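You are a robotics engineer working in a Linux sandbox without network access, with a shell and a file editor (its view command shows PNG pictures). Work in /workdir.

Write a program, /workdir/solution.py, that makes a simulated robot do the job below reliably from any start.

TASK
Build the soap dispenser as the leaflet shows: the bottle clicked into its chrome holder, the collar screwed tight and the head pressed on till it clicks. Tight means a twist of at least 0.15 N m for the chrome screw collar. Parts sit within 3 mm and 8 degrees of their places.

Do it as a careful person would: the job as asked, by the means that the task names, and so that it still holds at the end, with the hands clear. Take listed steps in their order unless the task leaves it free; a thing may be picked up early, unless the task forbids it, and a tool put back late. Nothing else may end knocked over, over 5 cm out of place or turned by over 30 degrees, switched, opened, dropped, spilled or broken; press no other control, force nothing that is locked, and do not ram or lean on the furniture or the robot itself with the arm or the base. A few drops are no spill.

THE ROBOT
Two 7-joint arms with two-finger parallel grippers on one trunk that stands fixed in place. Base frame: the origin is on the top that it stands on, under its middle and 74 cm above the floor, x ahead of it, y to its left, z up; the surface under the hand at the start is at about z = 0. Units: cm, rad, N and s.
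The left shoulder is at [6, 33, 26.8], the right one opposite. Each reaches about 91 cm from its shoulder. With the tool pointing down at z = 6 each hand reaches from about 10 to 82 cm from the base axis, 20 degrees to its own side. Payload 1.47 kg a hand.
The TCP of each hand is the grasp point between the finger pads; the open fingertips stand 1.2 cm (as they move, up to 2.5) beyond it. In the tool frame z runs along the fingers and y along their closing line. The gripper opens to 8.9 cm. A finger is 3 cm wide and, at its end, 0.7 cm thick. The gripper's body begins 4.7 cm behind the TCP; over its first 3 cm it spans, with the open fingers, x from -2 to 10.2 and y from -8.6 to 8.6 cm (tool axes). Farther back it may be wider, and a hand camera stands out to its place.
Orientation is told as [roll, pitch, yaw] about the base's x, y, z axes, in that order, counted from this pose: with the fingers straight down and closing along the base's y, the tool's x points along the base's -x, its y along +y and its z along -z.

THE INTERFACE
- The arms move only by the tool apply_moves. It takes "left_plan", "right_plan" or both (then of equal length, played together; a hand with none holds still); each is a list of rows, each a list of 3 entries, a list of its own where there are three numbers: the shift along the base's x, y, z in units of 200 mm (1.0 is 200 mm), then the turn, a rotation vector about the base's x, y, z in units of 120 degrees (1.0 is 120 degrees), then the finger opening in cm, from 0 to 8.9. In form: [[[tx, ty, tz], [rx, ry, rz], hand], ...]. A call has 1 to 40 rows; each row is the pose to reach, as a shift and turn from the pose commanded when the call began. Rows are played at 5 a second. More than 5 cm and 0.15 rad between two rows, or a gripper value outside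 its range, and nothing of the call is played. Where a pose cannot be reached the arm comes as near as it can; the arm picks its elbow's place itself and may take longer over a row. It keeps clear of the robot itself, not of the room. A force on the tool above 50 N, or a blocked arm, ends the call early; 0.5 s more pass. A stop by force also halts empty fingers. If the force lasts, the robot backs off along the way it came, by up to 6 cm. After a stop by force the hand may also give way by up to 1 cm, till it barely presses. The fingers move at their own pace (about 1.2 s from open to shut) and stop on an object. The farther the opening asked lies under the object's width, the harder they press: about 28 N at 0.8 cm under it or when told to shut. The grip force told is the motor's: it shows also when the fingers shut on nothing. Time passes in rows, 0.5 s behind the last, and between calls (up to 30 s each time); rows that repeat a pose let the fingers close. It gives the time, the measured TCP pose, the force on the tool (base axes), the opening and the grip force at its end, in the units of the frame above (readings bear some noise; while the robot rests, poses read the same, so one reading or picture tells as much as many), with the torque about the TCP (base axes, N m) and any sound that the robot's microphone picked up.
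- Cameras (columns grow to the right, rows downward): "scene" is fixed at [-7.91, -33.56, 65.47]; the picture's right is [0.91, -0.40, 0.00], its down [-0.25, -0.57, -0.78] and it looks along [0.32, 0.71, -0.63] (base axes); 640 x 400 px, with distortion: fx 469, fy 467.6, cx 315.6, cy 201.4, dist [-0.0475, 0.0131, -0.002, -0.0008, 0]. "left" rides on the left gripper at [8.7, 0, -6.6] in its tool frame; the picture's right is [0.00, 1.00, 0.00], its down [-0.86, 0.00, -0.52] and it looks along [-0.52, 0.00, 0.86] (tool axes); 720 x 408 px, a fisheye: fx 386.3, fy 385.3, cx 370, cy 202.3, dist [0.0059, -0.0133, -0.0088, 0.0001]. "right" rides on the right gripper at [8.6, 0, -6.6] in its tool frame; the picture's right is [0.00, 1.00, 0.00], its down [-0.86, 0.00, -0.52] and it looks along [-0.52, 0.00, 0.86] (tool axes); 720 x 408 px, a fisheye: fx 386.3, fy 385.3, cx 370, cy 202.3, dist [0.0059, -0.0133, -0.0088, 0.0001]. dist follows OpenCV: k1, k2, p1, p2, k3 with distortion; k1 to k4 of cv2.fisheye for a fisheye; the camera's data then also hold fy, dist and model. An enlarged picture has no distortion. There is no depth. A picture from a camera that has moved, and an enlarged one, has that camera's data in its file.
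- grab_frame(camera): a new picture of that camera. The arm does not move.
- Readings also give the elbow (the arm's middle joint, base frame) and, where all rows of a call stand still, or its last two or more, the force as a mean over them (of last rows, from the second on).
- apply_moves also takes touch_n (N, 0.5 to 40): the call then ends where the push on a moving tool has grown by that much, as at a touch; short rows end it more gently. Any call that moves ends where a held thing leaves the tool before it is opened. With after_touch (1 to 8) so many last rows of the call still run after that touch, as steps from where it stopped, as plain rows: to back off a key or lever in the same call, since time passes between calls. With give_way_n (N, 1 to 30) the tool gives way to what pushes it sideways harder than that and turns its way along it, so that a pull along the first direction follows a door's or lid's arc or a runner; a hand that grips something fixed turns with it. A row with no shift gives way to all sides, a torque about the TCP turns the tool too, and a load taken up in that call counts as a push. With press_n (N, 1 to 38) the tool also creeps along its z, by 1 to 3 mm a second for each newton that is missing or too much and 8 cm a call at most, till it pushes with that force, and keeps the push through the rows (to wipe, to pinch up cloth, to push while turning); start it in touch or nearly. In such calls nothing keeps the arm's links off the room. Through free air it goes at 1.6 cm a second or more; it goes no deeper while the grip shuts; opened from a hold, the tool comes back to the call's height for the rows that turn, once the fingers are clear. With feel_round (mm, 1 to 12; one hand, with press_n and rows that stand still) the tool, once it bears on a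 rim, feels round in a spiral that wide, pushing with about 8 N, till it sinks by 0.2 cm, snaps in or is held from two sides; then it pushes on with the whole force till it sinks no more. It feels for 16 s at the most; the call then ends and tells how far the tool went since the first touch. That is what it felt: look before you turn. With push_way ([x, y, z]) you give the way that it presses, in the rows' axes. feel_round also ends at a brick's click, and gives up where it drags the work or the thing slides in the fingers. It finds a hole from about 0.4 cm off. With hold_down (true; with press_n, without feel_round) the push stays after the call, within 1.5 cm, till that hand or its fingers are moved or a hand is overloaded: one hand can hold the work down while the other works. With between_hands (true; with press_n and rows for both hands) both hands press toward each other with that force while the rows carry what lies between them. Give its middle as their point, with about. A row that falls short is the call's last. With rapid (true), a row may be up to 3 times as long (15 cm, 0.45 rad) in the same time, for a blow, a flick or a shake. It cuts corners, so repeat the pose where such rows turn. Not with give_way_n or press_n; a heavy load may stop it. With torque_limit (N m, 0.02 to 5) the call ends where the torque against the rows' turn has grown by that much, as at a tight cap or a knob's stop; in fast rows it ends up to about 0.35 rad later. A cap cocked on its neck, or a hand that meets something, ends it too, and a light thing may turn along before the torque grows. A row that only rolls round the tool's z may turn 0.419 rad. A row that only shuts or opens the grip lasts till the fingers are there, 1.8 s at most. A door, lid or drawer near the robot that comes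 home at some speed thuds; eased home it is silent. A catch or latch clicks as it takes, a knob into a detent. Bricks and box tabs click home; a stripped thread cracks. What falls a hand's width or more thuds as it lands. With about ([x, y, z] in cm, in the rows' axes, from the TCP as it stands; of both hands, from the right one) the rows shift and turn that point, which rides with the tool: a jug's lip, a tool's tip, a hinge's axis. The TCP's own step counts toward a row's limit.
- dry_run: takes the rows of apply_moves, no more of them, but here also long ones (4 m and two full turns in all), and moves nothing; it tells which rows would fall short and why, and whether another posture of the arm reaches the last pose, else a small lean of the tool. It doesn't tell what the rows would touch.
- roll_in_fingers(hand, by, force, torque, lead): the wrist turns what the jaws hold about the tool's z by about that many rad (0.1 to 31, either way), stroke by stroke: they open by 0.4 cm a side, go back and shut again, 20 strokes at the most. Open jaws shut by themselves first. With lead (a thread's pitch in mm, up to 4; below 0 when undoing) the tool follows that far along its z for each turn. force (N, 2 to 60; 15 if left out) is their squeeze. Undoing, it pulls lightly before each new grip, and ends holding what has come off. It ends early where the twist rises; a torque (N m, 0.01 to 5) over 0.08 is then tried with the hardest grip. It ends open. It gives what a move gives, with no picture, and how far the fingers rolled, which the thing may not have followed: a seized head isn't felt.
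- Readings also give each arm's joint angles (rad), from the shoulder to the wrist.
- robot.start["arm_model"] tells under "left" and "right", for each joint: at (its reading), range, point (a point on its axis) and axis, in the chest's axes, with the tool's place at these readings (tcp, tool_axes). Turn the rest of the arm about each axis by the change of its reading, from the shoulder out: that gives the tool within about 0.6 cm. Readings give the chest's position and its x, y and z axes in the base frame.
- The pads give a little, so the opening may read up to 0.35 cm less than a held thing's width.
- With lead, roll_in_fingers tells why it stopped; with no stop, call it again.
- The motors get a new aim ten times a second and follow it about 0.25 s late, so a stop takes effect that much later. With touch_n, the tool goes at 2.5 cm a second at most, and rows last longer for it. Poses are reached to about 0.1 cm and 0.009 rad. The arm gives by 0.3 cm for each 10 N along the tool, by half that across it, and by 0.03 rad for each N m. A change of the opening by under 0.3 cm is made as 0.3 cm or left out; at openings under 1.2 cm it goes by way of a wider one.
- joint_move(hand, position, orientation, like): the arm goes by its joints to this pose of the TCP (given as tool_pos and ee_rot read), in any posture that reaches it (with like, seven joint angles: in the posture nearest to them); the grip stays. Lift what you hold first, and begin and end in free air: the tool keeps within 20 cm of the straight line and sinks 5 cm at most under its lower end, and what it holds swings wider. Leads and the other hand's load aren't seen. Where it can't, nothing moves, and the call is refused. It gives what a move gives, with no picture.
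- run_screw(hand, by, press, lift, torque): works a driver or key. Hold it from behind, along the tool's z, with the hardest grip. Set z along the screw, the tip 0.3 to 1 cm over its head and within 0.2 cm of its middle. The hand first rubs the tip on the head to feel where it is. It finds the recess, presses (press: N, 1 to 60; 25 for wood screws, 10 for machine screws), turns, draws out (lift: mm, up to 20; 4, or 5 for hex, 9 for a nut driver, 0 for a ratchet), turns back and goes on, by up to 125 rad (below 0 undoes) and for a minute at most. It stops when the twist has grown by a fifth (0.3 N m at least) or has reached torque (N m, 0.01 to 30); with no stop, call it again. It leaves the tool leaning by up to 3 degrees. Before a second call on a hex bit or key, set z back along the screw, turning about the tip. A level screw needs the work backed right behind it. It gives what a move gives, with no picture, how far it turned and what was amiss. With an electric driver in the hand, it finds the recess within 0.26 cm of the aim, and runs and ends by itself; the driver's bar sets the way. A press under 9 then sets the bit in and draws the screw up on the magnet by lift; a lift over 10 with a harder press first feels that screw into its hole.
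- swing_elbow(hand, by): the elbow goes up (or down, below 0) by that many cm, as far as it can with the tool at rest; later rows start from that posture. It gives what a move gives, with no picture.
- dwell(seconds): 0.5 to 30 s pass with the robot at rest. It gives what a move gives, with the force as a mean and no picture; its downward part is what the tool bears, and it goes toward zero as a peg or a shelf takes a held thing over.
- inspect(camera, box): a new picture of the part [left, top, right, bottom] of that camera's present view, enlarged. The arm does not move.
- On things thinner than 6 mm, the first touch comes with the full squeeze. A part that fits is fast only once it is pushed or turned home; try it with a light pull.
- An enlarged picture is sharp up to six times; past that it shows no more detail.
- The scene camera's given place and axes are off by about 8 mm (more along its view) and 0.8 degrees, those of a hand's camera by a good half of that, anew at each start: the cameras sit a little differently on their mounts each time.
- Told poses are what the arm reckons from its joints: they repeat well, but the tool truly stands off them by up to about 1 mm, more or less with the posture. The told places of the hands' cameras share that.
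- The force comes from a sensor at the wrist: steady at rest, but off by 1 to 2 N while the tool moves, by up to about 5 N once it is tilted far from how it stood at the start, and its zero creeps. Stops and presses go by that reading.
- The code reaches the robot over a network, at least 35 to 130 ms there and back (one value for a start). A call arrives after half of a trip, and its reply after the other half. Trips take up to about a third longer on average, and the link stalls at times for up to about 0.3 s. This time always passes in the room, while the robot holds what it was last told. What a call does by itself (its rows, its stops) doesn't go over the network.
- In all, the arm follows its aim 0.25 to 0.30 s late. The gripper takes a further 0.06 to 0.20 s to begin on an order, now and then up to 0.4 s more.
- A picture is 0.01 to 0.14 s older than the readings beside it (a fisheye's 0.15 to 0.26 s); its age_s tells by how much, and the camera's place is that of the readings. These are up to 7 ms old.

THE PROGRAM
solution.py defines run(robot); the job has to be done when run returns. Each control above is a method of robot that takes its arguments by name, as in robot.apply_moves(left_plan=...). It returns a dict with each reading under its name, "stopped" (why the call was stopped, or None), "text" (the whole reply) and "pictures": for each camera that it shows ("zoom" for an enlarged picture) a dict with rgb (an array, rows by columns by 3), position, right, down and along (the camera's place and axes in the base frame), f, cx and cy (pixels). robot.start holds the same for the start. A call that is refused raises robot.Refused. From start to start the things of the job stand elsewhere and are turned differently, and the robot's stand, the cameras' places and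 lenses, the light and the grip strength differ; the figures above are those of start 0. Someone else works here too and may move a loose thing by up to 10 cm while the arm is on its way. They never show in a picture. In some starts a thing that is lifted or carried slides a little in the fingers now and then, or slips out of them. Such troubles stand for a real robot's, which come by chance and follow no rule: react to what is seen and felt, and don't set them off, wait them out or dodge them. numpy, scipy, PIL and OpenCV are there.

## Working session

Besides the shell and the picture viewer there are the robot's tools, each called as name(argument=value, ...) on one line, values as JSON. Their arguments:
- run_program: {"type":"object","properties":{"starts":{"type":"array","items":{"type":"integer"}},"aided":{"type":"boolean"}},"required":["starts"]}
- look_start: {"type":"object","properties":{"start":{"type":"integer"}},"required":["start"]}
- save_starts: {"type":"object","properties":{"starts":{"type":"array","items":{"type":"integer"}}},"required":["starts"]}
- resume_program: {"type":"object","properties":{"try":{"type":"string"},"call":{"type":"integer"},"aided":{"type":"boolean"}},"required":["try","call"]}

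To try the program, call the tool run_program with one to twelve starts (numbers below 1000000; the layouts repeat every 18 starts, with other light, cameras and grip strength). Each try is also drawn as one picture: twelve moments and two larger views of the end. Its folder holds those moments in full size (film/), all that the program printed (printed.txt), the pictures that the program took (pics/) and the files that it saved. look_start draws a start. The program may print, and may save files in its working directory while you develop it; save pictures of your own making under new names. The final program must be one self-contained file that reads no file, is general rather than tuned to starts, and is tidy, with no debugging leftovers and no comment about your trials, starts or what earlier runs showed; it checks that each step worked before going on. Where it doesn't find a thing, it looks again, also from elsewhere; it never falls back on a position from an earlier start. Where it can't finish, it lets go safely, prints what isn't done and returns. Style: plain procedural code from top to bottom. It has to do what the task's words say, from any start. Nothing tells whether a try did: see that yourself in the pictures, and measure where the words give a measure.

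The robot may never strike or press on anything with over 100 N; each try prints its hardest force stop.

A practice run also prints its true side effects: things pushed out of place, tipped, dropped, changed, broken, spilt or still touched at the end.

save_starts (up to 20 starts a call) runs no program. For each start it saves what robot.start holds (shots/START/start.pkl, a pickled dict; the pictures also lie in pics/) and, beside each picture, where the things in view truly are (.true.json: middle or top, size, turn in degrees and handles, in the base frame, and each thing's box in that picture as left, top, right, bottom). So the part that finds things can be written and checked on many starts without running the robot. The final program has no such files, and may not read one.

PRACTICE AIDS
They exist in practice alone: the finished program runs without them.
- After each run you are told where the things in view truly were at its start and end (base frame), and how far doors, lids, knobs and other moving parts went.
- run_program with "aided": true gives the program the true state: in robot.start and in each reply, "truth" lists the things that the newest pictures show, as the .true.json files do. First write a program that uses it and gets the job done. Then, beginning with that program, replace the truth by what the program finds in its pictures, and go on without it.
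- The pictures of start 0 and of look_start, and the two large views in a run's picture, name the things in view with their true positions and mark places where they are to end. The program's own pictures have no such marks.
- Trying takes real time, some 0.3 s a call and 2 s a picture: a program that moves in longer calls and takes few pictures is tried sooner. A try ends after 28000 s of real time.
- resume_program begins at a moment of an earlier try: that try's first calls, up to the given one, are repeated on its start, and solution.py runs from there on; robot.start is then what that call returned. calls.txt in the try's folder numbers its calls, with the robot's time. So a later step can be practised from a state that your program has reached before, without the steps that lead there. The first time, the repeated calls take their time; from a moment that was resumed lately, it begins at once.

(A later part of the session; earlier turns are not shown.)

```bash
cd /workdir; cat dev/src/c_vision.py dev/src/d_search.py
```

```text
# ---------------------------------------------------------------- edges in pictures

GAIN = 16000    # gradients are kept as whole numbers, so many times their size


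def prepared(raw, hand, tool, opening):
    """A picture with its gradients, the nearest edge to each pixel and a map of what blocks the view."""
    smooth = cv2.GaussianBlur(np.float32(raw["rgb"]), (0, 0), 0.9)
    light = 8 * (cv2.GaussianBlur(smooth, (0, 0), 8) + 60)
    dx, dy = (np.int16(GAIN * cv2.Sobel(smooth, -1, *order) / light) for order in ((1, 0), (0, 1)))
    scale = np.float32(30 / max(0.004 * GAIN, np.median(np.hypot(dx, dy).max(2))))
    edges = cv2.Canny(np.int16(scale * dx), np.int16(scale * dy), 100, 160, L2gradient=True)
    gap, nearest = distance_transform_edt(edges == 0, return_indices=True)
    edge = np.square(dx + np.complex64(1j) * dy).mean(2)[tuple(nearest)] / GAIN ** 2
    return dict(rgb=raw["rgb"], f=raw["f"], centre=np.array([raw["cx"], raw["cy"]], np.float32) - 0.5,
                hand=hand, tool=tool, opening=opening, dx=dx, dy=dy, gap=np.float16(gap),
                slant=np.float16(np.angle(edge)), weight=abs(edge) / (abs(edge) + 0.02 ** 2),
                depth=np.full(gap.shape, np.inf, np.float32))


def to_camera(picture):
    return inverse(picture["tool"] @ mounts[picture["hand"]])


def pixels(picture, points):
    return points[..., :2] * (picture["f"] / np.maximum(points[..., 2:], 0.5)) + picture["centre"]


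def cover(picture, faces, rim=1):
    """Enters faces, given in the camera's frame, into the picture's depth map."""
    faces, layer = faces[faces[..., 2].min(1) > 0.5], picture["depth"].copy()
    for face in faces[np.argsort(-faces[..., 2].max(1))]:
        corners = np.int32(pixels(picture, face).round())
        cv2.fillConvexPoly(layer, corners, face[:, 2].max())
        cv2.polylines(layer, [corners], True, face[:, 2].max(), rim)
    picture["depth"] = np.minimum(layer, picture["depth"])


def cover_balls(picture, balls):
    """Enters balls (x, y, z, radius) into the picture's depth map."""
    points = put(to_camera(picture), balls[:, :3])
    layer = picture["depth"].copy()
    for point, radius in zip(points, balls[:, 3]):
        if point[2] > 2 * radius:
            spot = np.int32(pixels(picture, point)).tolist()
            cv2.circle(layer, spot, int(picture["f"] * radius * length(point) / point[2] ** 2), point[2] - radius, -1)
    picture["depth"] = np.minimum(layer, picture["depth"])


def cover_hand(picture):
    faces = solid([block(low, high) for low, high in hand_boxes(picture["opening"])[:5]], 2)["faces"]
    cover(picture, put(inverse(mounts[picture["hand"]]), np.vstack([faces, faces * [1, -1, 1]])), 9)
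    return picture


def in_view(picture, points):
    """Rows and columns of points in the camera's frame, and whether the picture shows them."""
    rows, columns = picture["depth"].shape
    spot = (pixels(picture, points) + 0.5).astype(np.int32)
    row, column = spot[..., 1].clip(2, rows - 3), spot[..., 0].clip(2, columns - 3)
    shown = (row == spot[..., 1]) & (column == spot[..., 0]) & (points[..., 2] > 1)
    return row, column, shown & (points[..., 2] < picture["depth"][row, column])


def visible_edges(shape, eye):
    """Indices of the shape's outline and crease points that the eye sees. Faint creases show only from nearby."""
    rays = shape["points"] - eye
    one, other = (rays * shape["one"]).sum(1) < 0, (rays * shape["other"]).sum(1) < 0
    crease = shape["flatness"] < (0.88 if length(eye) < 34 else 0.84)
    index = np.nonzero((one != other) | (crease & one))[0]
    offset = ((shape["faces"][:, 0] - eye) * shape["normals"]).sum(1)
    facing = offset < 0
    corners, rays = shape["faces"][facing] - eye, np.float32(rays[index])
    hidden = rays @ np.float32(shape["normals"][facing].T) < np.float32(offset[facing] - 0.01)
    for k in range(4):
        hidden &= rays @ np.float32(np.cross(corners[:, k - 1], corners[:, k]).T) <= 0
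    return index[~hidden.any(1)]


def edge_offsets(picture, shape, pose, reach):
    """Seeks the picture's edges beside those of a shape, whose pose is in the camera's frame.

    Gives the shape's points, their normals in the picture, and each edge's offset and weight.
    Normals and offsets are scaled so that the reach counts as one.
    """
    index = visible_edges(shape, inverse(pose)[:3, 3])
    index = index[in_view(picture, put(pose, shape["points"][index]))[2]]
    if len(index) < 8:
        return np.zeros((0, 3)), np.zeros((0, 2)), np.zeros(0), np.zeros(0)
    points = put(pose, shape["points"][index])
    spot = pixels(picture, points)
    along = unit(pixels(picture, points + 0.01 * shape["tangents"][index] @ pose[:3, :3].T) - spot)
    normal = np.c_[-along[:, 1], along[:, 0]]
    reach = max(2.0, picture["f"] * min(0.014, reach / points[:, 2].mean()))
    steps = np.arange(-int(reach) - 1, int(reach) + 2)
    lines = np.float32(spot[:, None] + steps[:, None] * normal[:, None])
    dx, dy = (cv2.remap(picture[key], lines, None, cv2.INTER_LINEAR) / GAIN for key in ("dx", "dy"))
    nx, ny = normal.T[..., None, None]
    across, askew = length(dx * nx + dy * ny), length(dy * nx - dx * ny)[:, 1:-1]
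    before, here, after = across[:, :-2], across[:, 1:-1], across[:, 2:]
    weight = ((here >= before) & (here > after) & (here > 2 * askew)) * here ** 2 / (here ** 2 + 0.012 ** 2)
    best = np.arange(len(index)), (weight * here ** 0.3 * np.exp(-1.5 * (steps[1:-1] / reach) ** 2)).argmax(1)
    between = 0.5 * (before - after)[best] / ((before - 2 * here + after)[best] - 1e-9)
    return points, normal / reach, (steps[best[1] + 1] + between.clip(-0.5, 0.5)) / reach, weight[best]


def adjust(sightings, spread, reaches):
    """The change that best lays shapes on their edges; sightings(change) lists (picture, shape, pose)."""
    change, prior = np.zeros(len(spread)), 1 / (np.square(spread) + 1e-12)
    for reach in reaches:
        normal_matrix, pull = np.diag(prior), -prior * change
        varied = [sightings(change + 1e-4 * step) for step in np.eye(len(change))]
        for k, (picture, shape, pose) in enumerate(sightings(change)):
            points, normal, offset, weight = edge_offsets(picture, shape, pose, reach)
            moved = put(np.array([other[k][2] for other in varied]) @ inverse(pose), points)
            slope = ((pixels(picture, moved) - pixels(picture, points)) * normal).sum(2) / 1e-4
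            weight = weight / (1 + (offset / 0.4) ** 2)
            normal_matrix += slope * weight @ slope.T
            pull += slope @ (weight * offset)
        change = change + np.linalg.solve(normal_matrix, pull)
    return change


def fit(name, pose, pictures, spread, reach=0.2, axes=EYE):
    """Refines a thing's pose. Spread: how far it may shift along and turn about the given axes."""
    shape, local = SHAPES[name], inverse(axes) @ pose
    cameras = [to_camera(picture) @ axes for picture in pictures]

    def sightings(change):
        moved = nudged(local, change, shape["height"] / 2)
        return [(picture, shape, camera @ moved) for picture, camera in zip(pictures, cameras)]

    return axes @ nudged(local, adjust(sightings, spread, np.geomspace(reach, 0.04, 8)), shape["height"] / 2)


def sketches(shape, eyes):
    """For each eye, the indices of 96 of the shape's edge points that are visible from about there."""
    rays = eyes - shape["height"] / 2 * UP
    keys = np.c_[3 * unit(rays), np.log(length(rays))].round() @ [1, 8, 64, 512]
    keys, first, which = np.unique(keys, return_index=True, return_inverse=True)
    for key, eye in zip(keys, eyes[first]):
        if key not in shape["sketches"]:
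            index = visible_edges(shape, eye)
            index = index[spaced(unit(shape["points"][index] - eye) * length(eye), 0.2)]
            shape["sketches"][key] = np.resize(random.permutation(index), 96)
    return np.array([shape["sketches"][key] for key in keys])[which]


def matches(picture, shape, poses, slack, count=96):
    """For poses in the camera's frame: the share of the shape that lies along edges, and the share in view."""
    found, shown = np.zeros((2, len(poses)))
    middle = put(poses, shape["height"] / 2 * UP[None])[:, 0]
    framed = np.nonzero(abs(pixels(picture, middle) / picture["gap"].shape[::-1] - 0.5).max(1) < 0.75)[0]
    for start in range(0, len(framed), 2000):
        some = framed[start:start + 2000]
        pose = np.float32(poses[some])
        index = sketches(shape, inverse(pose)[:, :3, 3])[:, :count]
        points = put(pose, np.float32(shape["points"])[index])
        along = np.float32(shape["tangents"])[index] @ pose[:, :3, :3].swapaxes(1, 2)
        along = along * points[..., 2:] - points * along[..., 2:]
        row, column, seen = in_view(picture, points)
        reach = np.maximum(np.float32(slack * picture["f"]) / points[..., 2], 1.5)
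        alike = -np.cos(2 * np.arctan2(along[..., 1], along[..., 0]) - picture["slant"][row, column])
        alike *= picture["weight"][row, column]
        found[some] = (seen * alike * np.exp(-np.square(picture["gap"][row, column] / reach))).mean(1)
        shown[some] = seen.mean(1)
    return found, shown


def likeness(name, poses, pictures, slack, count=96):
    """How well the pictures show the thing at each pose, from 0 to about 1."""
    found, shown = np.stack([matches(p, SHAPES[name], to_camera(p) @ poses, slack, count) for p in pictures], 1)
    whole = np.minimum(1, 1.5 * shown.max(0)) if name != "leaflet" else 1
    return whole * found.sum(0) / (shown.sum(0) + 0.4)


def climb(rate, pose, spread, slack, height=0.0):
    """Tries poses round the best one so far, ever nearer and with ever less slack."""
    for scale in np.geomspace(1, 0.15, 6):
        changes = random.normal(size=(120, 6)) * spread * scale
        changes[0] = 0
        tries = nudged(pose, changes, height)
        pose = tries[rate(tries, slack * scale).argmax()]
    return pose


def fit_mount(hand, pictures):
    """Finds how the camera sits on its hand from pictures of the fingers; tells how well they fit."""
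    shapes = [finger_shape(picture["opening"]) for picture in pictures]

    def rate(tries, slack):
        return np.mean([matches(p, shape, inverse(tries), slack)[0] for p, shape in zip(pictures, shapes)], 0)

    def sightings(change):
        return [(p, shape, inverse(nudged(rough, change))) for p, shape in zip(pictures, shapes)]

    tries = shifted(CAMERA_MOUNT, random.normal(size=(4000, 3)) * 0.55)
    tries = tries[np.argsort(-rate(tries, 0.2))[:5]]
    tries = np.array([climb(rate, one, [0.15] * 3 + [0] * 3, 0.2) for one in tries])
    rough = tries[rate(tries, 0.05).argmax()]
    mounts[hand] = nudged(rough, adjust(sightings, [0.5] * 3 + [0.02] * 3, np.geomspace(0.12, 0.02, 10)))
    return rate(mounts[hand][None], 0.03)[0]


# ---------------------------------------------------------------- finding things

PARTS = ("bottle", "seal", "chamber", "ball", "spring", "piston", "collar", "head")
ROUND = ("seal", "chamber", "ball", "spring", "piston", "collar")
ON_BOARD = {"ball": frame([-7.0, -2.4, 1.9]), "piston": frame([-4.2, 2.2, 0.8])}

# thing -> the tilts, in degrees, at which it may come to rest; the plainest things first
RESTS = {"holder": (0,), "leaflet": (0,), "board": (0,), "seal": (0, 180), "collar": (0, 90, 150),
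         "chamber": (83, 66, 180), "head": (0, 180, 74, -74), "bottle": (90, 0), "piston": (94,),
         "spring": (0, 90), "ball": (0,)}
USUAL_SCORE = {"holder": 0.42, "leaflet": 0.48, "board": 0.46, "seal": 0.6, "collar": 0.44, "chamber": 0.5,
               "head": 0.44, "bottle": 0.26, "piston": 0.45, "spring": 0.38, "ball": 0.3}


def middle_of(name, pose):
    return put(pose, SHAPES[name]["height"] / 2 * UP[None])[..., 0, :]


def resting(name, degrees):
    """The thing's pose at that tilt on the table, with its middle over the origin. The head rolls onto its nozzle."""
    pose = frame(axes=turn(degrees * DEGREE * Y)) @ yawed((name == "head") * 0.2 * np.sin(degrees * DEGREE))
    points = put(pose, SHAPES[name]["points"])
    return shifted(pose, -points.min(0) - np.ptp(points, axis=0) * [0.5, 0.5, 0])


def floor_under(spots):
    """The height of the table, the board or the holder's tray at these spots."""
    height = np.zeros(len(spots))
    for name, half, top in (("board", (9.5, 4.5), 0.8), ("holder", (3.7, 3.7), 0.55)):
        if name in places:
            height[(abs(put(inverse(places[name]), spots)[:, :2]) < half).all(1)] = top
    return height


def floor_under_ends(name, pose):
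    return floor_under(put(pose, np.outer([0, SHAPES[name]["height"]], UP)))


def lies_free(name, pose):
    """Whether the thing has one level floor under it, and is too far from all others to lean on them."""
    if name not in PARTS or name in ON_BOARD and name not in taken:
        return True
    own = put(pose, SHAPES[name]["skin"])
    others = np.vstack([put(places[other], SHAPES[other]["skin"]) for other in places if other != name])
    others = others[(others[:, 2] > own[:, 2].min() + 0.3) & (others[:, 2] < own[:, 2].max())]
    gap = cKDTree(own[:, :2]).query(others[:, :2], distance_upper_bound=1)[0].min(initial=1)
    return gap > 0.3 and np.ptp(floor_under_ends(name, pose)) == 0


def neck_shown(pose, pictures):
    """The share of the bottle's neck that is thick with edges: its thread tells it from the bottom."""
    neck, busy, seen = SHAPES["bottle"]["skin"], 0.0, 0.1
    neck = put(pose, neck[neck[:, 2] > 9.2] * [0.7, 0.7, 1])
    for picture in pictures:
        points = put(to_camera(picture), neck)
        row, column, shown = in_view(picture, points)
        near = picture["gap"][row, column] * points[:, 2] < 0.3 * picture["f"]
        busy, seen = busy + np.mean(shown * near * picture["weight"][row, column]), seen + shown.mean()
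    return busy / seen


def polished(name, pose, pictures, shift, angle):
    """A rough pose made exact, after its score. Height and tilt change only where the thing has something to lean on."""
    def rate(tries, slack):
        return likeness(name, tries, pictures, slack)

    results = []
    for leaning in (0, 1):
        spread = [shift, shift, 0.5 * leaning, 0.1 * leaning, 0.1 * leaning, angle]
        pose = fit(name, climb(rate, pose, spread, 1.2 * shift, SHAPES[name]["height"] / 2), pictures, spread)
        sunk = floor_under_ends(name, pose).min() - put(pose, SHAPES[name]["skin"])[:, 2].min()
        free = lies_free(name, pose)
        doubt = 0.3 * max(0, sunk - 0.1) + leaning * (0.15 if free else 0.03)
        if name == "bottle":
            doubt += 0.3 * (0.6 - neck_shown(pose, pictures))
        results.append((rate(pose[None], 0.08)[0] - doubt, pose))
        if free:
            break
    return max(results, key=lambda result: result[0])


def guesses(name, degrees, pictures, low, high):
    """Scores and poses of the thing at one tilt, from a search over its turns and an area of the table."""
    rest = resting(name, degrees)
    size = length(put(rest, SHAPES[name]["points"])[:, :2]).max()
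    step = 0.25 + 0.07 * size
    spots = np.mgrid[low[0]:high[0]:step, low[1]:high[1]:step, 0:1].reshape(3, -1).T
    spots[:, 2] = floor_under(spots)
    busy = np.full(len(spots), 100 * (name == "leaflet"))
    for picture in pictures:
        points = put(to_camera(picture), spots + 1.5 * UP)
        row, column, shown = in_view(picture, points)
        busy += shown * np.where(picture["gap"][row, column] * points[:, 2] < min(size, 4) * picture["f"], 1, -2)
    spots = spots[(busy > 0) & (cdist(spots, [[0, 0, 0], [6, 33, 0], [6, -33, 0]]).min(1) > 6)]
    turns = np.arange(0, np.pi if name == "holder" else 2 * np.pi, 1.7 * step / size)
    if name in ROUND and degrees % 180 == 0:
        turns = turns[:1]
    if name == "leaflet":
        turns = turns[np.sin(turns) < -0.8]
    turned = yawed(turns) @ rest
    rough = np.array([likeness(name, shifted(one, spots), pictures, step, 24) for one in turned])
    which, where = np.unravel_index(np.argsort(-rough, axis=None)[:3000], rough.shape)
    poses = shifted(turned[which], spots[where])
    scores = likeness(name, poses, pictures, step)
    found = []
    while len(found) < 8 and scores.max(initial=0) > 0.1:
        best = scores.argmax()
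        found.append(polished(name, poses[best], pictures, step, step / size))
        if name == "bottle" and degrees:
            found.append(polished(name, found[-1][1] @ frame(8.6 * UP, FINGERS_DOWN), pictures, step, step / size))
        alike = np.cos(turns[which] - turns[which[best]]) > 0.5
        scores[alike & (length(spots[where] - spots[where[best]]) < 0.8 + size / 4)] = 0
    return found


def cover_thing(pictures, name):
    """Marks what a known thing hides, and its edges as explained."""
    for picture in pictures:
        pose, shape = to_camera(picture) @ places[name], SHAPES[name]
        points = put(pose, shape["points"][visible_edges(shape, inverse(pose)[:3, 3])])
        for spot in pixels(picture, points[in_view(picture, points)[2]]):
            cv2.circle(picture["weight"], np.int32(spot).tolist(), 4 if name in PARTS else 5, 0.25, -1)
        nearness, rim = (0.3, 15) if name == "leaflet" else (1, 1)
        cover(picture, nearness * put(pose, shape["faces"]), rim)


def cover_others(pictures, name):
    for other in places:
        if other not in (name, held.get("name")):
            cover_thing(pictures, other)


def find_bags(pictures):
    """Balls that enclose the large, strongly coloured things other than the board."""
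    spots = np.mgrid[-9:70:2, -85:85:2, 0:1].reshape(3, -1).T * 1.0
    votes = np.zeros(len(spots))
    for picture in pictures:
        shade = np.log(cv2.blur(np.float32(picture["rgb"]), (5, 5)) + 10)
        coloured = np.uint8(np.ptp(shade - np.median(shade[picture["gap"] > 20], axis=0), axis=2) > 0.55)
        for operation, width in ((cv2.MORPH_OPEN, 15), (cv2.MORPH_CLOSE, 61), (cv2.MORPH_OPEN, 61)):
            coloured = cv2.morphologyEx(coloured, operation, np.ones((width, width), np.uint8))
        row, column, shown = in_view(picture, put(to_camera(picture), spots + 7 * UP))
        shown &= np.isinf(picture["depth"][row, column])
        votes += shown * (coloured[row, column] - 0.45)
    if "board" in places:
        votes *= length(spots - places["board"][:3, 3]) > 15
    return np.array([(x, y, z, 2.8) for x, y, _ in spots[votes > 0] for z in (2, 6.5, 11)]).reshape(-1, 4)
```

```bash
cd /workdir; cat dev/src/f_scene.py dev/tail.py; cat dev/ed.py; cat tools/lg.sh; cat dev/lab.py
```

```text
# ---------------------------------------------------------------- the survey

def calibrate(hand):
    """Finds the hand's camera mount, and gives the pictures of the fingers that it rests on."""
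    pictures = []
    for opening, box in ((1.8, (250, 168, 490, 408)), (4.5, (250, 168, 490, 408)), (8.9, (166, 0, 574, 408))):
        grip(hand, opening)
        pictures.append(look(hand, box=box))
    if fit_mount(hand, pictures) < 0.2:
        mounts[hand] = CAMERA_MOUNT
        raise RuntimeError(f"the {hand} camera does not show the fingers")
    return pictures


def best_guess(name, pictures, low, high, enough=0.85):
    """The score and pose of the likeliest sighting in an area. One that is refuted, or in another part, counts less."""
    best = 0.0, None
    others = [put(places[other], SHAPES[other]["skin"]) for other in PARTS if other in places and other != name]
    for degrees in RESTS[name]:
        for score, pose in guesses(name, degrees, pictures, low, high):
            middle = middle_of(name, pose)
            doubts = sum(length(middle - spot) < 1.5 for other, spot in refuted if other == name)
            doubts += any(length(points - middle).min() < 0.8 for points in others)
            best = max(best, (score * 0.6 ** doubts, pose), key=lambda guess: guess[0])
        if best[0] > enough * USUAL_SCORE[name]:
            break
    return best


def true_up(pictures, finger_pictures, things):
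    """Corrects both camera mounts so that all pictures agree on the things."""
    fingers = [(picture, finger_shape(picture["opening"])) for picture in finger_pictures]

    def moved(change):
        return {name: nudged(pose, step) for (name, pose), step in zip({**mounts, **things}.items(), change.reshape(-1, 6))}

    def sightings(change):
        poses = moved(change)
        return ([(p, shape, inverse(poses[p["hand"]])) for p, shape in fingers]
                + [(p, SHAPES[name], inverse(p["tool"] @ poses[p["hand"]]) @ poses[name]) for p in pictures for name in things])

    spread = [0.1, 0.1, 0.1, 0.01, 0.01, 0.01] * 2 + [1, 1, 0, 0, 0, 0.03] * len(things)
    poses = moved(adjust(sightings, spread, np.geomspace(0.8, 0.02, 24)))
    mounts.update({hand: poses[hand] for hand in SIDE})


def work_area(ahead=27):
    """Opposite corners of the part of the table round the holder."""
    x, y = places["holder"][:2, 3]
    return (1, y - 46), (x + ahead, y + 46)


def read_survey(pictures, finger_pictures):
    """Enters into 'places' all that the pictures show of the things not yet built in; gives those plainly seen."""
    plain = set()
    for name in set(places) - {"stand", "holder", "leaflet", *built}:
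        del places[name]
    if finger_pictures:
        things = {name: best_guess(name, pictures, (8, -60), (55, 60)) for name in ("holder", "seal", "collar")}
        true_up(pictures, finger_pictures, {name: pose for name, (score, pose) in things.items() if score > 0.25})
    for name in places:
        cover_thing(pictures, name)
    for name in RESTS:
        if name in places:
            continue
        if name == "holder":
            score, pose = best_guess(name, pictures, (8, -45), (50, 45))
        elif name in ON_BOARD and name not in taken and "board" in places:
            score, pose = 1, places["board"] @ ON_BOARD[name]
        else:
            score, pose = best_guess(name, pictures, *work_area(45 if name == "leaflet" else 30))
        if score > 0.45 * USUAL_SCORE[name]:
            places[name] = pose
            cover_thing(pictures, name)
        elif name in ("holder", "leaflet"):
            raise RuntimeError(f"the {name} is not in sight")
        if score > 0.7 * USUAL_SCORE[name]:
            plain.add(name)
        if name == "board":
            state["bags"] = find_bags(pictures)
            for picture in pictures:
                cover_balls(picture, state["bags"])
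    x, y = places["holder"][:2, 3]
    state["room"] = np.array([[-50, y - 86], [x + 42, y + 95]])
    return plain


def survey():
    """Looks over the whole table with both hands, each time from somewhat other places."""
    pictures, finger_pictures = [], []
    first = "holder" not in places
    for hand, side in SIDE.items():
        for x, y in ((27, 46), (33, 26), (27, 7)):
            grip(hand, 8.9)
            view_from(hand, np.array([x, y * side, 0]) + (not first) * random.uniform(-4, 4, 3) * [1, 1, 0], 52, (0, 0.2))
            pictures.append(look(hand))
        if first:
            finger_pictures += calibrate(hand)
    for picture in pictures:
        cover_hand(picture)
    return read_survey(pictures, finger_pictures)


def comb_table(name):
    """Seeks a part from nearer by, stretch by stretch, from the holder outward."""
    holder = places["holder"][:3, 3]
    spots = np.array([[x, holder[1] + y, 0] for y in (0, 22, -22, 44, -44) for x in (holder[0] + 12, holder[0] / 2)])
    best = 0.5 * USUAL_SCORE[name], places.pop(name, None)
    for spot in spots + random.uniform(-3, 3, spots.shape) * LEVEL:
        try:
            pictures = [look_past_hand(view(spot, 29))]
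        except RuntimeError:
            continue
        cover_others(pictures, name)
        best = max(best, best_guess(name, pictures, spot[:2] - 18, spot[:2] + 18), key=lambda guess: guess[0])
        if best[0] > 0.75 * max(USUAL_SCORE[name], 0.4):
            break
    if best[1] is None:
        raise RuntimeError(f"the {name} is not in sight")
    places[name] = best[1]




# ---- development logging
import pickle, sys, time, traceback
np.set_printoptions(precision=2, suppress=True, linewidth=250)
_log = open("log.txt", "w")
_d = dict(n=0, shots=[], truth={}, t0=time.time())
def say(*a):
    print(f"[{_d['n']}]", *a, file=_log, flush=True)
def _who():
    return [f.name for f in traceback.extract_stack() if f.filename.endswith("solution.py") and not f.name.startswith(("_", "<"))]
def _centre(name, pose):
    p = SHAPES[name]["points"]
    return put(pose, ((p.max(0) + p.min(0)) / 2)[None])[0]
def _vs(name, pose):
    t = _d["truth"].get(name)
    s = f"{name} at {_centre(name, pose)} tilt {np.degrees(tilt(pose)):.1f}"
    return s + (f" | TRUE {t['centre']} tilt {t['tilt']} yaw {t['yaw']} (call {t['n']}) err {_centre(name, pose) - t['centre']}" if t else "")
class _Robot:
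    def __init__(self, robot):
        self.r, self.start, self.Refused = robot, robot.start, robot.Refused
    def __getattr__(self, control):
        def _f(**k):
            _d["n"] += 1
            try:
                r = getattr(self.r, control)(**k)
            except self.Refused as e:
                say("  REFUSED", control, str(e)[:200]); raise
            if control == "dry_run":
                if "every row is in reach" not in r["text"]: say("  . dry", r["text"][:260].replace("\n", " "))
                return r
            for t in r.get("truth") or ():
                nm = t["name"].split()[-1]; old = _d["truth"].get(nm)
                if old and nm in PARTS + ("board",) and nm not in taken and length(np.subtract(old["centre"], t["centre"])) > 0.25:
                    say("MOVED", nm, old["centre"], "->", t["centre"], "since call", old["n"])
                _d["truth"][nm] = dict(t, n=_d["n"])
            if control != "inspect":
                h = k.get("hand") or ("left" if "left_plan" in k else "right")
                opts = {a: b for a, b in k.items() if a in ("touch_n", "press_n", "torque_limit")}
                say("  .", "/".join(_who()[-4:-1]), h[0], r[h + "_tool_pos"], "F", r[h + "_force"], "Mz", r[h + "_moment"][2], "o", r[h + "_opening"],
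                    r[h + "_gripper_force"], opts or "", (r["stopped"] or "")[:75].replace("the force on the tool changed by as much", "TOUCH"), "HEARD " + r["heard"] if r.get("heard") else "")
            return r
        return _f
def _wrap(name, after):
    f = globals()[name]
    def _g(*a, **k):
        t = time.process_time()
        r = f(*a, **k)
        s = after(r, *a)
        if s: say(name, s, f"({time.process_time() - t:.0f}s)")
        return r
    globals()[name] = _g
def _shot(p, hand, *a):
    _d["shots"].append(dict(n=_d["n"], who=_who(), png=cv2.imencode(".jpg", p["rgb"], [cv2.IMWRITE_JPEG_QUALITY, 98, cv2.IMWRITE_JPEG_SAMPLING_FACTOR, cv2.IMWRITE_JPEG_SAMPLING_FACTOR_444])[1], f=p["f"], cx=float(p["centre"][0] + .5), cy=float(p["centre"][1] + .5), hand=hand,
                            tool=p["tool"], opening=p["opening"], places=dict(places), held=dict(held), mounts=dict(mounts), built=list(built), truth=dict(_d["truth"]),
                            taken=set(taken), openings=dict(openings), load=SHAPES.get("load"), refuted=list(refuted), state={k: (list(v) if k == "sounds" else v) for k, v in state.items() if k not in ("robot", "pictures", "lenses", "text")}))
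_wrap("look", _shot)
_wrap("fit_mount", lambda r, h, p: f"{h} {r:.2f}")
_wrap("survey", lambda r: "".join("\n      " + _vs(n, places[n]) for n in places if n != "stand") + f"\n      bags {len(state['bags'])}")
_wrap("plan_grasp", lambda p, n, g, f: f"{n} goalz {g[0, 2, 3]:.1f} " + (f"{p['hand']} pitch {np.degrees(np.arctan2(p['grasp'][0, 2], -p['grasp'][2, 2])):.0f} width {p['width']} merit {p['merit']:.2f} at {p['pose'][:3, 3]} way {p['way']}" if p else "NONE"))
_wrap("find_near", lambda r, n, P: f"score {likeness(n, places[n][None], P, 0.08)[0]:.2f} " + _vs(n, places[n]))
_wrap("close_in", lambda r, n, p: f"{n} {r} last score {_d.get('last')}")
_wrap("likeness", lambda r, *a: _d.update(last=r[:2].round(2)))
_wrap("measure_load", lambda r: f"scores {_d.get('last')} in tool {middle_of(held['name'], held['pose'])} " + _vs(held["name"], tool(held["hand"]) @ held["pose"]))
_wrap("note_load", lambda r: f"in tool {middle_of(held['name'], held['pose'])} " + _vs(held["name"], tool(held["hand"]) @ held["pose"]))
_wrap("aim", lambda r, h, n: f"score {_d.get('last')} spot {r} " + _vs(n, places[n]))
_wrap("see_on_dispenser", lambda r, h, n: f"score {_d.get('last')} " + _vs(n, places[n]))
_wrap("nozzle_turn", lambda r, p, P: f"{np.degrees(r):.1f} yaw {np.degrees(np.arctan2(p[1, 0], p[0, 0]) + r):.1f}")
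_wrap("comb_table", lambda r, n: _vs(n, places[n]))
_wrap("bore_shows", lambda r: f"{r} {_d.get('last')}")
_wrap("find_swung_load", lambda r, P: f"{_d.get('last')}")
_wrap("lower", lambda r, *g: f"{held['name']} {r} bottom {(tool(held['hand']) @ held['pose'])[:3, 3]}")
_wrap("press_on", lambda r, *a: f"top {r:.2f} clicks {clicks()} pops {state['sounds'].count('pop')}")
_wrap("build_in", lambda r, n: f"===== {n} DONE t={state['t']} real={time.time() - _d['t0']:.0f} clicks {clicks()} pops {state['sounds'].count('pop')}")
_run, _print = run, print
def print(*a, **k):
    if "file" not in k: say("PRINT", *a)
    _print(*a, **k)
def run(robot):
    try:
        _run(_Robot(robot))
    except BaseException:
        say(traceback.format_exc()); raise
    finally:
        say("END cpu", round(time.process_time()), "real", round(time.time() - _d["t0"]))
        pickle.dump(_d["shots"], open("shots.pkl", "wb"))
import glob
def sub(a,b):
    hits=[f for f in sorted(glob.glob('/workdir/dev/src/*.py')) if a in open(f).read()]
    assert len(hits)==1 and open(hits[0]).read().count(a)==1,(hits,a)
    s=open(hits[0]).read();open(hits[0],'w').write(s.replace(a,b))
def redef(code):
    import re
    name=re.match(r'\s*def (\w+)',code).group(1);rep(name,code)
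def rep(name,code):
    import re
    for f in sorted(glob.glob('/workdir/dev/src/*.py')):
        s=open(f).read();m=re.search(r'^def '+name+r'\(.*?\n(?=\n\n\S|\n*\Z)',s,re.S|re.M)
        if m:
            code=code.strip('\n')
            open(f,'w').write(s[:m.start()]+(code+'\n'+s[m.end():] if code else s[m.end()+2:]));return
    raise KeyError(name)
# lg.sh run [from to] : summary lines, or all lines in a call range
f=$(ls -d /workdir/runs/*$1 | tail -1)/log.txt
if [ -z "$3" ]; then grep -v '\]   \.' $f | grep -v '^      ' | awk -F'[][]' -v a=${2:-0} '$2>=a' | sed -E 's/ at \[[^]]*\] tilt/ tilt/; s/ \(call [0-9]+\)//; s/ \([0-9]s\)//; s/  +/ /g' | cut -c1-190
else awk -F'[][]' -v a=$2 -v b=$3 '$2>=a && $2<=b' $f | sed -E 's/\/play//; s/  +/ /g; s/stopped in row ([0-9]+) \([a-z]+ hand\)/@\1/' | cut -c1-${4:-170}; fi
import glob,pickle,time,sys,os,json
for f in sorted(glob.glob('/workdir/dev/src/*.py')): exec(compile(open(f).read(),f,'exec'))
np.set_printoptions(precision=3,suppress=True,linewidth=200)
M0=frame([8.65,0,-6.62],turn([-0.4252,-0.4252,1.5277]))
def topic(s):
    h=s['hand'];st=s['state']
    p=prepared(s,h,frame(st[h+'_tool_pos'],Rotation.from_euler('xyz',st[h+'_ee_rot']).as_matrix()@FINGERS_DOWN),st[h+'_opening']);p['tag']=s['tag'];return p
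def draw(pic,items,size=400,crop=True,pad=.6):
    U=[]
    for shape,T in items:
        P=edge_offsets(pic,shape,to_camera(pic)@T,.1)[0];U.append(pixels(pic,P))
    uv=np.vstack(U)
    c,r=((uv.max(0)+uv.min(0))/2,(uv.max(0)-uv.min(0)).max()*pad) if crop and len(uv) else (np.array([360,360]),360)
    k=size/2/r
    im=cv2.warpAffine(pic['rgb'][:,:,::-1],np.array([[k,0,size/2-k*c[0]],[0,k,size/2-k*c[1]]]),(size,size),flags=cv2.INTER_CUBIC)
    for p in (uv-c)*k+size/2: cv2.circle(im,tuple(np.round(p*16).astype(int)),8,(0,0,255),-1,cv2.LINE_AA,4)
    return im
def tile(ims,cols,out='/workdir/pics/m.png'):
    ims=list(ims)+[np.zeros_like(ims[0])]*(-len(ims)%cols)
    cv2.imwrite(out,np.vstack([np.hstack(ims[i:i+cols]) for i in range(0,len(ims),cols)]))
def layout(n):
    d=glob.glob(f'/workdir/runs/02[89]_start{n}')[0];S=pickle.load(open(d+'/shots.pkl','rb'));T={}
    for s in S:
        for t in s['state']['truth']: T[t['name'].split()[-1]+('L' if 'bag' in t['name'] and t['centre'][1]>0 else '')]=t
    return S,T,pickle.load(open(d+'/start.pkl','rb'))
def fingercal(pics):
    h=pics[0]['hand'];sh=[finger_shape(p['opening']) for p in pics]
    f=lambda x:[(p,s,inverse(nudged(M0,x))) for p,s in zip(pics,sh)]
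    x=adjust(f,[.5]*3+[.01]*3,[1.2,1.2,.9,.9,.6,.6,.4,.4,.3,.2,.2,.1,.1,.05,.05,.03,.03]);mounts[h]=nudged(M0,x)
    q=[]
    for p,s,T in f(x):
        o,w=edge_offsets(p,s,T,.06)[2:];q.append(np.mean(w*(abs(o)<.55)))
    return x,np.array(q)
def truecal(P,T):
    h=P[0]['hand'];F=[P[1]]+P[-2:];fit_mount(h,F);m=mounts[h];items=[]
    for nm in ('seal','collar'):
        T0=frame([*T[nm]['centre'][:2],0])
        for p in P[:3]:
            p=dict(p,depth=p['depth'].copy());cover_hand(p)
            if matches(p,SHAPES[nm],to_camera(p)@T0[None],.2)[1][0]>.95:
                T1=climb(lambda a,b:likeness(nm,a,[p],b),T0,[.3,.3,0,0,0,0],.5)
                T1=fit(nm,T1,[p],[1,1,0,0,0,0]);c=to_camera(p);a,b=(c@T1)[:3,3],(c@T0)[:3,3];items.append(np.cross(unit(a),unit(b)))
    if not items: return 0
    w=m[:3,:3]@(np.mean(items,0)*[1,1,0])*1.25
    piv=frame([1,0,1.5]);m=piv@frame(axes=turn(w))@inverse(piv)@m
    mounts[h]=m
    return len(items)
def load(n,cal='true'):
    S,T,st=layout(n)
    for t in st['truth']:
        if 'leaflet' in t['name']: T['leaflet']=t
    P=[topic(s) for s in S if s['tag']=='survey']
    if cal=='true': mounts.update(pickle.load(open('/workdir/dev/mounts.pkl','rb'))[n])
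    else:
        for h in SIDE:
            Q=[s for s in S if s['hand']==h and s['tag']!='wide'];fit_mount(h,[topic(s) for s in [Q[1]]+Q[-2:]])
    for p in P: cover_hand(p)
    return P,T,st
def err(nm,pose,T):
    if nm not in T: return pose[:2,3].round(1)
    sh=SHAPES[nm]['points'];c=put(pose,((sh.max(0)+sh.min(0))/2)[None])[0]
    return round(float(length(c-T[nm]['centre'])),2)
def scene(n,upto=None):
    st=pickle.load(open(glob.glob(f'/workdir/runs/02[89]_start{n}')[0]+'/start.pkl','rb'));state.update(st)
    pl,state['bags'],state['room']=pickle.load(open(f'/workdir/dev/pl/{n}.pkl','rb'));places.clear();places.update(pl)
    state['parked']={h:postures(h,parking(h)[None])[0][0] for h in SIDE}
    for h in SIDE: state[h+'_joint angles']=state['parked'][h]
    for nm in PARTS[:PARTS.index(upto)] if upto else (): places[nm]=in_dispenser(HEIGHTS[nm][2])
def topmap(n=None,size=480,extra=()):
    im=np.full((size,size,3),255,np.uint8);c=places['holder'][:2,3];k=size/76
    uv=lambda P:np.c_[size/2-(P[:,1]-c[1])*k,size/2-(P[:,0]-c[0])*k].astype(int)
    col=dict(holder=(0,0,0),bottle=(200,200,0),seal=(255,0,0),chamber=(0,0,255),ball=(0,0,0),spring=(255,0,255),piston=(0,160,0),collar=(120,120,120),head=(0,140,255),board=(100,170,220),leaflet=(200,200,200),stand=(90,60,60))
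    for nm in sorted(places,key=lambda a:a in PARTS):
        for p in uv(put(places[nm],SHAPES[nm]['skin'])): cv2.circle(im,tuple(p.tolist()),0,col[nm],-1)
    for p in uv(state['bags']): cv2.circle(im,tuple(p.tolist()),3,(0,80,160),-1)
    for P in extra:
        for p in uv(P): cv2.circle(im,tuple(p.tolist()),1,(0,200,0),-1)
    cv2.putText(im,str(n),(5,20),0,.7,(0,0,0),2);cv2.rectangle(im,(0,0),(size-1,size-1),(0,0,0));return im
_runs={}
def shots(run):
    if run not in _runs:
        if len(_runs)>3: _runs.clear()
        _runs[run]=pickle.load(open(f'/workdir/runs/{run}/shots.pkl','rb'))
    return _runs[run]
def restore(s):
    for g,k in ((places,'places'),(held,'held'),(mounts,'mounts'),(state,'state'),(taken,'taken'),(openings,'openings')): g.clear();g.update(s[k])
    built[:]=s['built']
def pic_of(s):
    return prepared(dict(rgb=cv2.imdecode(s['png'],1),f=s['f'],cx=s['cx'],cy=s['cy']),s['hand'],s['tool'],s['opening'])
def shot(run,n):
    s=[s for s in shots(run) if s['n']<=n][-1];restore(s);return s,pic_of(s)
def close2(run,n,name):
    S=[s for s in shots(run) if s['n']<=n][-2:];restore(S[-1]);P=[]
    for s in S:
        p=cover_hand(pic_of(s))
        if held: cover(p, put(inverse(mounts[s['hand']]) @ held["pose"], SHAPES[held["name"]]["faces"]), 15)
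        P.append(p)
    for other in set(places)-{name,held.get('name')}: cover_thing(P,other)
    return S[-1],P
def true_lying(name,t,deg,P):
    p=shifted(yawed(np.arange(360)*DEGREE)@resting(name,deg),np.array(t['centre'])*LEVEL);return p[likeness(name,p,P,.2).argmax()]
```

```bash
cd /workdir; cat /tmp/v6.py; echo ------; cat /tmp/p3.py; echo -----; ls /tmp/*.py | tr '\n' ' '; bash tools/lg.sh 042_start33 | grep -v "dry" | tail -60 | cut -c1-170
```

```text
exec(open('/workdir/dev/lab.py').read())
def boxgaps(pose,opening,balls):
    low,high=hand_boxes(opening).swapaxes(0,1);P=put(inverse(pose),balls[:,:3]);P[:,1]=abs(P[:,1])
    return (length(P[None]-P[None].clip(low[:,None],high[:,None]))-balls[:,3]).min(1)
def report(tag,h,pose,op):
    a=solve(h,pose[None],joints(h)[None])[0];_,arm=arm_balls(h,a);S=with_radius(SHAPES['stand']['skin'],0)
    oa=arm_balls(other_than(h),joints(other_than(h))[None])[1][0]
    print(tag,h[0],pose[:3,3].round(1),'z',pose[:3,2].round(2),'stand',boxgaps(pose,op,S).round(1),'wrist',(cdist(arm[0,:9,:3],S[:,:3]).min()-6).round(1),
      'ownarm',boxgaps(pose,op,arm[0,9:]).min().round(1),'wr',(cdist(arm[0,:1,:3],arm[0,10:,:3]).min()-13.5).round(1),'other',boxgaps(pose,op,oa).min().round(1),(cdist(arm[0,:9,:3],oa[:,:3])-oa[:,3]-6).min().round(1),'j',a[0].round(1)[[1,3,5]])
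for run in ('042_start33','042_start51'):
    log=open(f'/workdir/runs/{run}/log.txt').read()
    for m in re.finditer(r'\[(\d+)\]   \. close_in/move/play (\w) (\[.*?\]).*\n.*stopped short',log):
        s,p=shot(run,int(m.group(1)));h=s['hand'];report('STOP',h,frame(eval(m.group(3)),s['tool'][:3,:3]),s['opening'])
for run in sorted(glob.glob('/workdir/runs/04*_start*/shots.pkl')):
    run=run.split('/')[-2]
    for s in shots(run):
        if 'close_in' in s['who'] and 'close_pictures' not in s['who']:
            restore(s)
            if boxgaps(s['tool'],s['opening'],with_radius(SHAPES['stand']['skin'],0)).min()<4.5: report('ok '+run[9:],s['hand'],s['tool'],s['opening'])
print(state['arm_model']['right']['range'])
------
exec(open('/workdir/dev/lab.py').read())
in_reach=lambda *a,**k:True
from collections import Counter
def pitch_of(g): return round(np.degrees(np.arctan2(g[0, 2], -g[2, 2])))
def why(name,goals,free,band,show=False):
    balls = {hand: obstacles(hand, name) for hand in SIDE};opening=band[2]+1
    own=with_radius(put(places[name], SHAPES[name]["skin"]), 0)
    rows = grasps(name, band, goals, free,obstacles(None, name));c=Counter(rows=len(rows))
    for hand in SIDE if rows else ():
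        angles, strain = postures(hand, np.array([row[1] for row in rows]))
        for (m,pose,grasp),a,s in list(zip(rows,angles,strain)):
            setting = hand, opening, pose, a, grasp, balls[hand]
            if s==np.inf: r='ik'
            elif robot_gaps(hand, a[None], opening, balls[hand])[0] < 0.06: r='gap'
            elif not any(hand_gaps(shifted(pose, sh), opening, own).min() > 0.05 for sh,e in clear_ways(*setting,[0])): r='in'
            elif not any(comes_free(name,sh,balls[hand]) for sh,e in clear_ways(*setting,[0,.7])): r='out'
            elif landing(hand, name, opening, grasp, goals, balls[hand])[0]==np.inf: r='land'
            else: r='ok'
            c[hand+' '+r]+=1
            if show==hand and r!='ik': print(hand,r,'pitch',pitch_of(grasp),'merit',round(m,2),'strain',round(s,2),pose[:3,3],'z',pose[:3,2],a)
    return dict(c)
-----
/tmp/a1.py /tmp/b1.py /tmp/b2.py /tmp/c.py /tmp/c1.py /tmp/cal.py /tmp/cal2.py /tmp/e.py /tmp/e1.py /tmp/e2.py /tmp/e3.py /tmp/e4.py /tmp/e5.py /tmp/e6.py /tmp/e7.py /tmp/endtilt.py /tmp/h1.py /tmp/h2.py /tmp/h3.py /tmp/mem.py /tmp/p1.py /tmp/p2.py /tmp/p3.py /tmp/p4.py /tmp/p5.py /tmp/s1.py /tmp/s2.py /tmp/s3.py /tmp/s4.py /tmp/sp.py /tmp/sp2.py /tmp/t.py /tmp/t2.py /tmp/t5.py /tmp/v.py /tmp/v1.py /tmp/v2.py /tmp/v3.py /tmp/v4.py /tmp/v5.py /tmp/v6.py [232] measure_load scores [0.58] in tool [0.05 0. 2.42] seal tilt 0.0 | TRUE [30.5, -6.1, 8.4] tilt 0 yaw -176.0 err [-0.06 -0.01 0.01]
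[240] aim score [0.39] spot [ 29.99 -19.03 0. ] bottle tilt 0.0 | TRUE [30.0, -19.0, 6.2] tilt 0 yaw 1.0 err [-0.01 -0.03 0.02]
[241] measure_load scores [0.54] in tool [0.05 0. 2.42] seal tilt 0.0 | TRUE [29.9, -19.0, 16.4] tilt 0 yaw 169.0 err [ 0.02 0.04 -0.03]
[244] lower seal True bottom [ 30.05 -18.98 11.79]
[254] see_on_dispenser score [0.49] seal tilt 1.1 | TRUE [30.0, -19.0, 12.2] tilt 0 yaw 169.0 err [-0.04 -0.02 -0.1 ]
[265] press_on top 12.24 clicks 1 pops 0
[265] build_in ===== seal DONE t=296.0 real=531 clicks 1 pops 0
[275] plan_grasp chamber goalz 6.2 right pitch 70 width 2.22 merit 1.38 at [ 47.62 -44.98 3.2 ] way [0. 0. 8.]
[281] find_near score 0.67 chamber tilt 83.0 | TRUE [49.7, -42.4, 1.0] tilt 83 yaw -34.0 err [-0.06 0. 0.05]
[286] close_in chamber True last score [0.67]
[288] note_load in tool [-2.63 0.02 2.79] chamber tilt 83.0 | TRUE [49.6, -42.4, 1.0] tilt 83 yaw -34.0 err [ 0.02 -0.01 0.04]
[291] measure_load scores [0.44] in tool [-2.63 0.02 2.79] chamber tilt 83.0 | TRUE [49.6, -42.4, 9.0] tilt 83 yaw -34.0 err [0.04 0.03 0.08]
[299] aim score [0.44] spot [ 29.99 -18.92 0. ] seal tilt 0.0 | TRUE [30.0, -19.0, 11.8] tilt 0 yaw 169.0 err [-0.01 0.08 -0.03]
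[300] measure_load scores [0.51] in tool [-2.6 0.03 2.9 ] chamber tilt 1.9 | TRUE [29.8, -19.0, 21.7] tilt 2 yaw -133.0 err [0.04 0.1 0. ]
[303] lower chamber True bottom [ 30.06 -18.9 6.22]
[313] bore_shows ('chamber',) [0.39]
[326] press_on top 12.50 clicks 1 pops 0
[326] build_in ===== chamber DONE t=372.4 real=634 clicks 1 pops 0
[336] plan_grasp ball goalz 12.7 left pitch 0 width 1.1 merit 1.90 at [ 27.4 -33.08 4.48] way [0. 0. 8.] (10s)
[343] find_near score 0.42 ball tilt 0.0 | TRUE [27.6, -33.7, 2.5] tilt 0 yaw -84.0 err [-0.03 -0. -0.05]
[348] close_in ball True last score [0.42]
[350] note_load in tool [0.31 0. 2.03] ball tilt 0.0 | TRUE [27.6, -33.7, 2.5] tilt 1 yaw -83.0 err [-0.06 -0.01 -0.01]
[353] measure_load scores [0.59] in tool [0.23 0. 2.11] ball tilt 0.0 | TRUE [27.5, -33.7, 10.5] tilt 1 yaw -83.0 err [-0.02 0.08 -0.03]
[360] aim score [0.43] spot [ 29.97 -18.97 0. ] chamber tilt 0.0 | TRUE [30.0, -19.0, 7.0] tilt 0 yaw -123.0 err [-0.03 0.03 0.03]
[361] measure_load scores [0.57] in tool [0.23 0. 2.11] ball tilt 0.1 | TRUE [30.0, -19.0, 17.4] tilt 1 yaw -68.0 err [ 0.01 0.08 -0.06]
[364] lower ball True bottom [ 29.95 -18.99 12.67]
[373] bore_shows ('chamber', 'ball') [0.68]
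[373] build_in ===== ball DONE t=439.5 real=707 clicks 1 pops 0 (15s)
[437] plan_grasp spring goalz 11.8 right pitch -30 width 1.58 merit 1.28 at [ 15.74 -31.08 3.75] way [0. 0. 8.] (11s)
[446] find_near score 0.55 spring tilt 0.0 | TRUE [15.8, -31.1, 1.3] tilt 0 yaw -63.0 err [ 0.02 0.05 -0.05]
[450] PRINT Mishap: the hand has stopped short of the spring
[519] plan_grasp spring goalz 11.8 left pitch 40 width 1.58 merit 1.14 at [ 16.44 -30.88 3.76] way [2.64 0.71 7.52] (10s)
[526] find_near score 0.61 spring tilt 0.0 | TRUE [15.8, -31.1, 1.3] tilt 0 yaw -63.0 err [-0.09 -0.12 -0.05]
[530] PRINT Mishap: the hand has stopped short of the spring
[593] plan_grasp spring goalz 11.8 left pitch 40 width 1.58 merit 0.54 at [ 16.68 -30.66 3.75] way [2.37 1.37 7.52] (10s)
[599] find_near score 0.60 spring tilt 0.0 | TRUE [15.8, -31.1, 1.3] tilt 0 yaw -63.0 err [-0.14 -0.05 -0.05]
[603] PRINT Mishap: the hand has stopped short of the spring
[724] plan_grasp spring goalz 11.8 left pitch -20 width 1.58 merit 1.40 at [ 15.75 -31.12 3.7 ] way [0. 0. 8.] (18s)
[730] find_near score 0.56 spring tilt 0.0 | TRUE [15.8, -31.1, 1.3] tilt 0 yaw -63.0 err [-0.07 -0.05 -0.05]
[734] PRINT Mishap: the hand has stopped short of the spring
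[854] plan_grasp spring goalz 11.8 left pitch -20 width 1.58 merit 0.85 at [ 15.82 -31.13 3.7 ] way [0. 0. 8.] (19s)
[861] find_near score 0.59 spring tilt 0.0 | TRUE [15.8, -31.1, 1.3] tilt 0 yaw -63.0 err [ 0.01 -0.03 -0.05]
[865] PRINT Mishap: the hand has stopped short of the spring
[986] plan_grasp spring goalz 11.8 left pitch 40 width 1.58 merit 0.29 at [ 16.93 -31.13 3.75] way [2.74 0. 7.52] (19s)
[992] find_near score 0.62 spring tilt 0.0 | TRUE [15.8, -31.1, 1.3] tilt 0 yaw -63.0 err [-0.07 -0.05 -0.05]
[996] PRINT Mishap: the hand has stopped short of the spring
[1116] plan_grasp spring goalz 11.8 left pitch -20 width 1.58 merit 0.31 at [ 15.83 -31.13 3.7 ] way [0. 0. 8.] (20s)
[1123] find_near score 0.57 spring tilt 0.0 | TRUE [15.8, -31.1, 1.3] tilt 0 yaw -63.0 err [ 0.03 -0.05 -0.05]
[1127] PRINT Mishap: the hand has stopped short of the spring
[1244] plan_grasp spring goalz 11.8 left pitch 40 width 1.58 merit -0.24 at [ 16.95 -31.15 3.75] way [2.74 0. 7.52] (21s)
[1250] find_near score 0.60 spring tilt 0.0 | TRUE [15.8, -31.1, 1.3] tilt 0 yaw -63.0 err [-0.07 -0.08 -0.05]
[1254] PRINT Mishap: the hand has stopped short of the spring
[1371] plan_grasp spring goalz 11.8 left pitch -20 width 1.58 merit -0.24 at [ 15.82 -31.15 3.7 ] way [0. 0. 8.] (19s)
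[1377] find_near score 0.55 spring tilt 0.0 | TRUE [15.8, -31.1, 1.3] tilt 0 yaw -63.0 err [ 0.08 0.03 -0.05]
[1381] PRINT Mishap: the hand has stopped short of the spring
[1491] plan_grasp spring goalz 11.8 left pitch 40 width 1.58 merit -0.52 at [ 16.85 -30.51 3.75] way [2.37 1.37 7.52] (20s)
[1497] find_near score 0.63 spring tilt 0.0 | TRUE [15.8, -31.1, 1.3] tilt 0 yaw -63.0 err [-0.08 -0.08 -0.05]
[1501] PRINT Mishap: the hand has stopped short of the spring
[1504] PRINT Not done: spring, piston, collar, head
[1504] END cpu 274 real 1921
```

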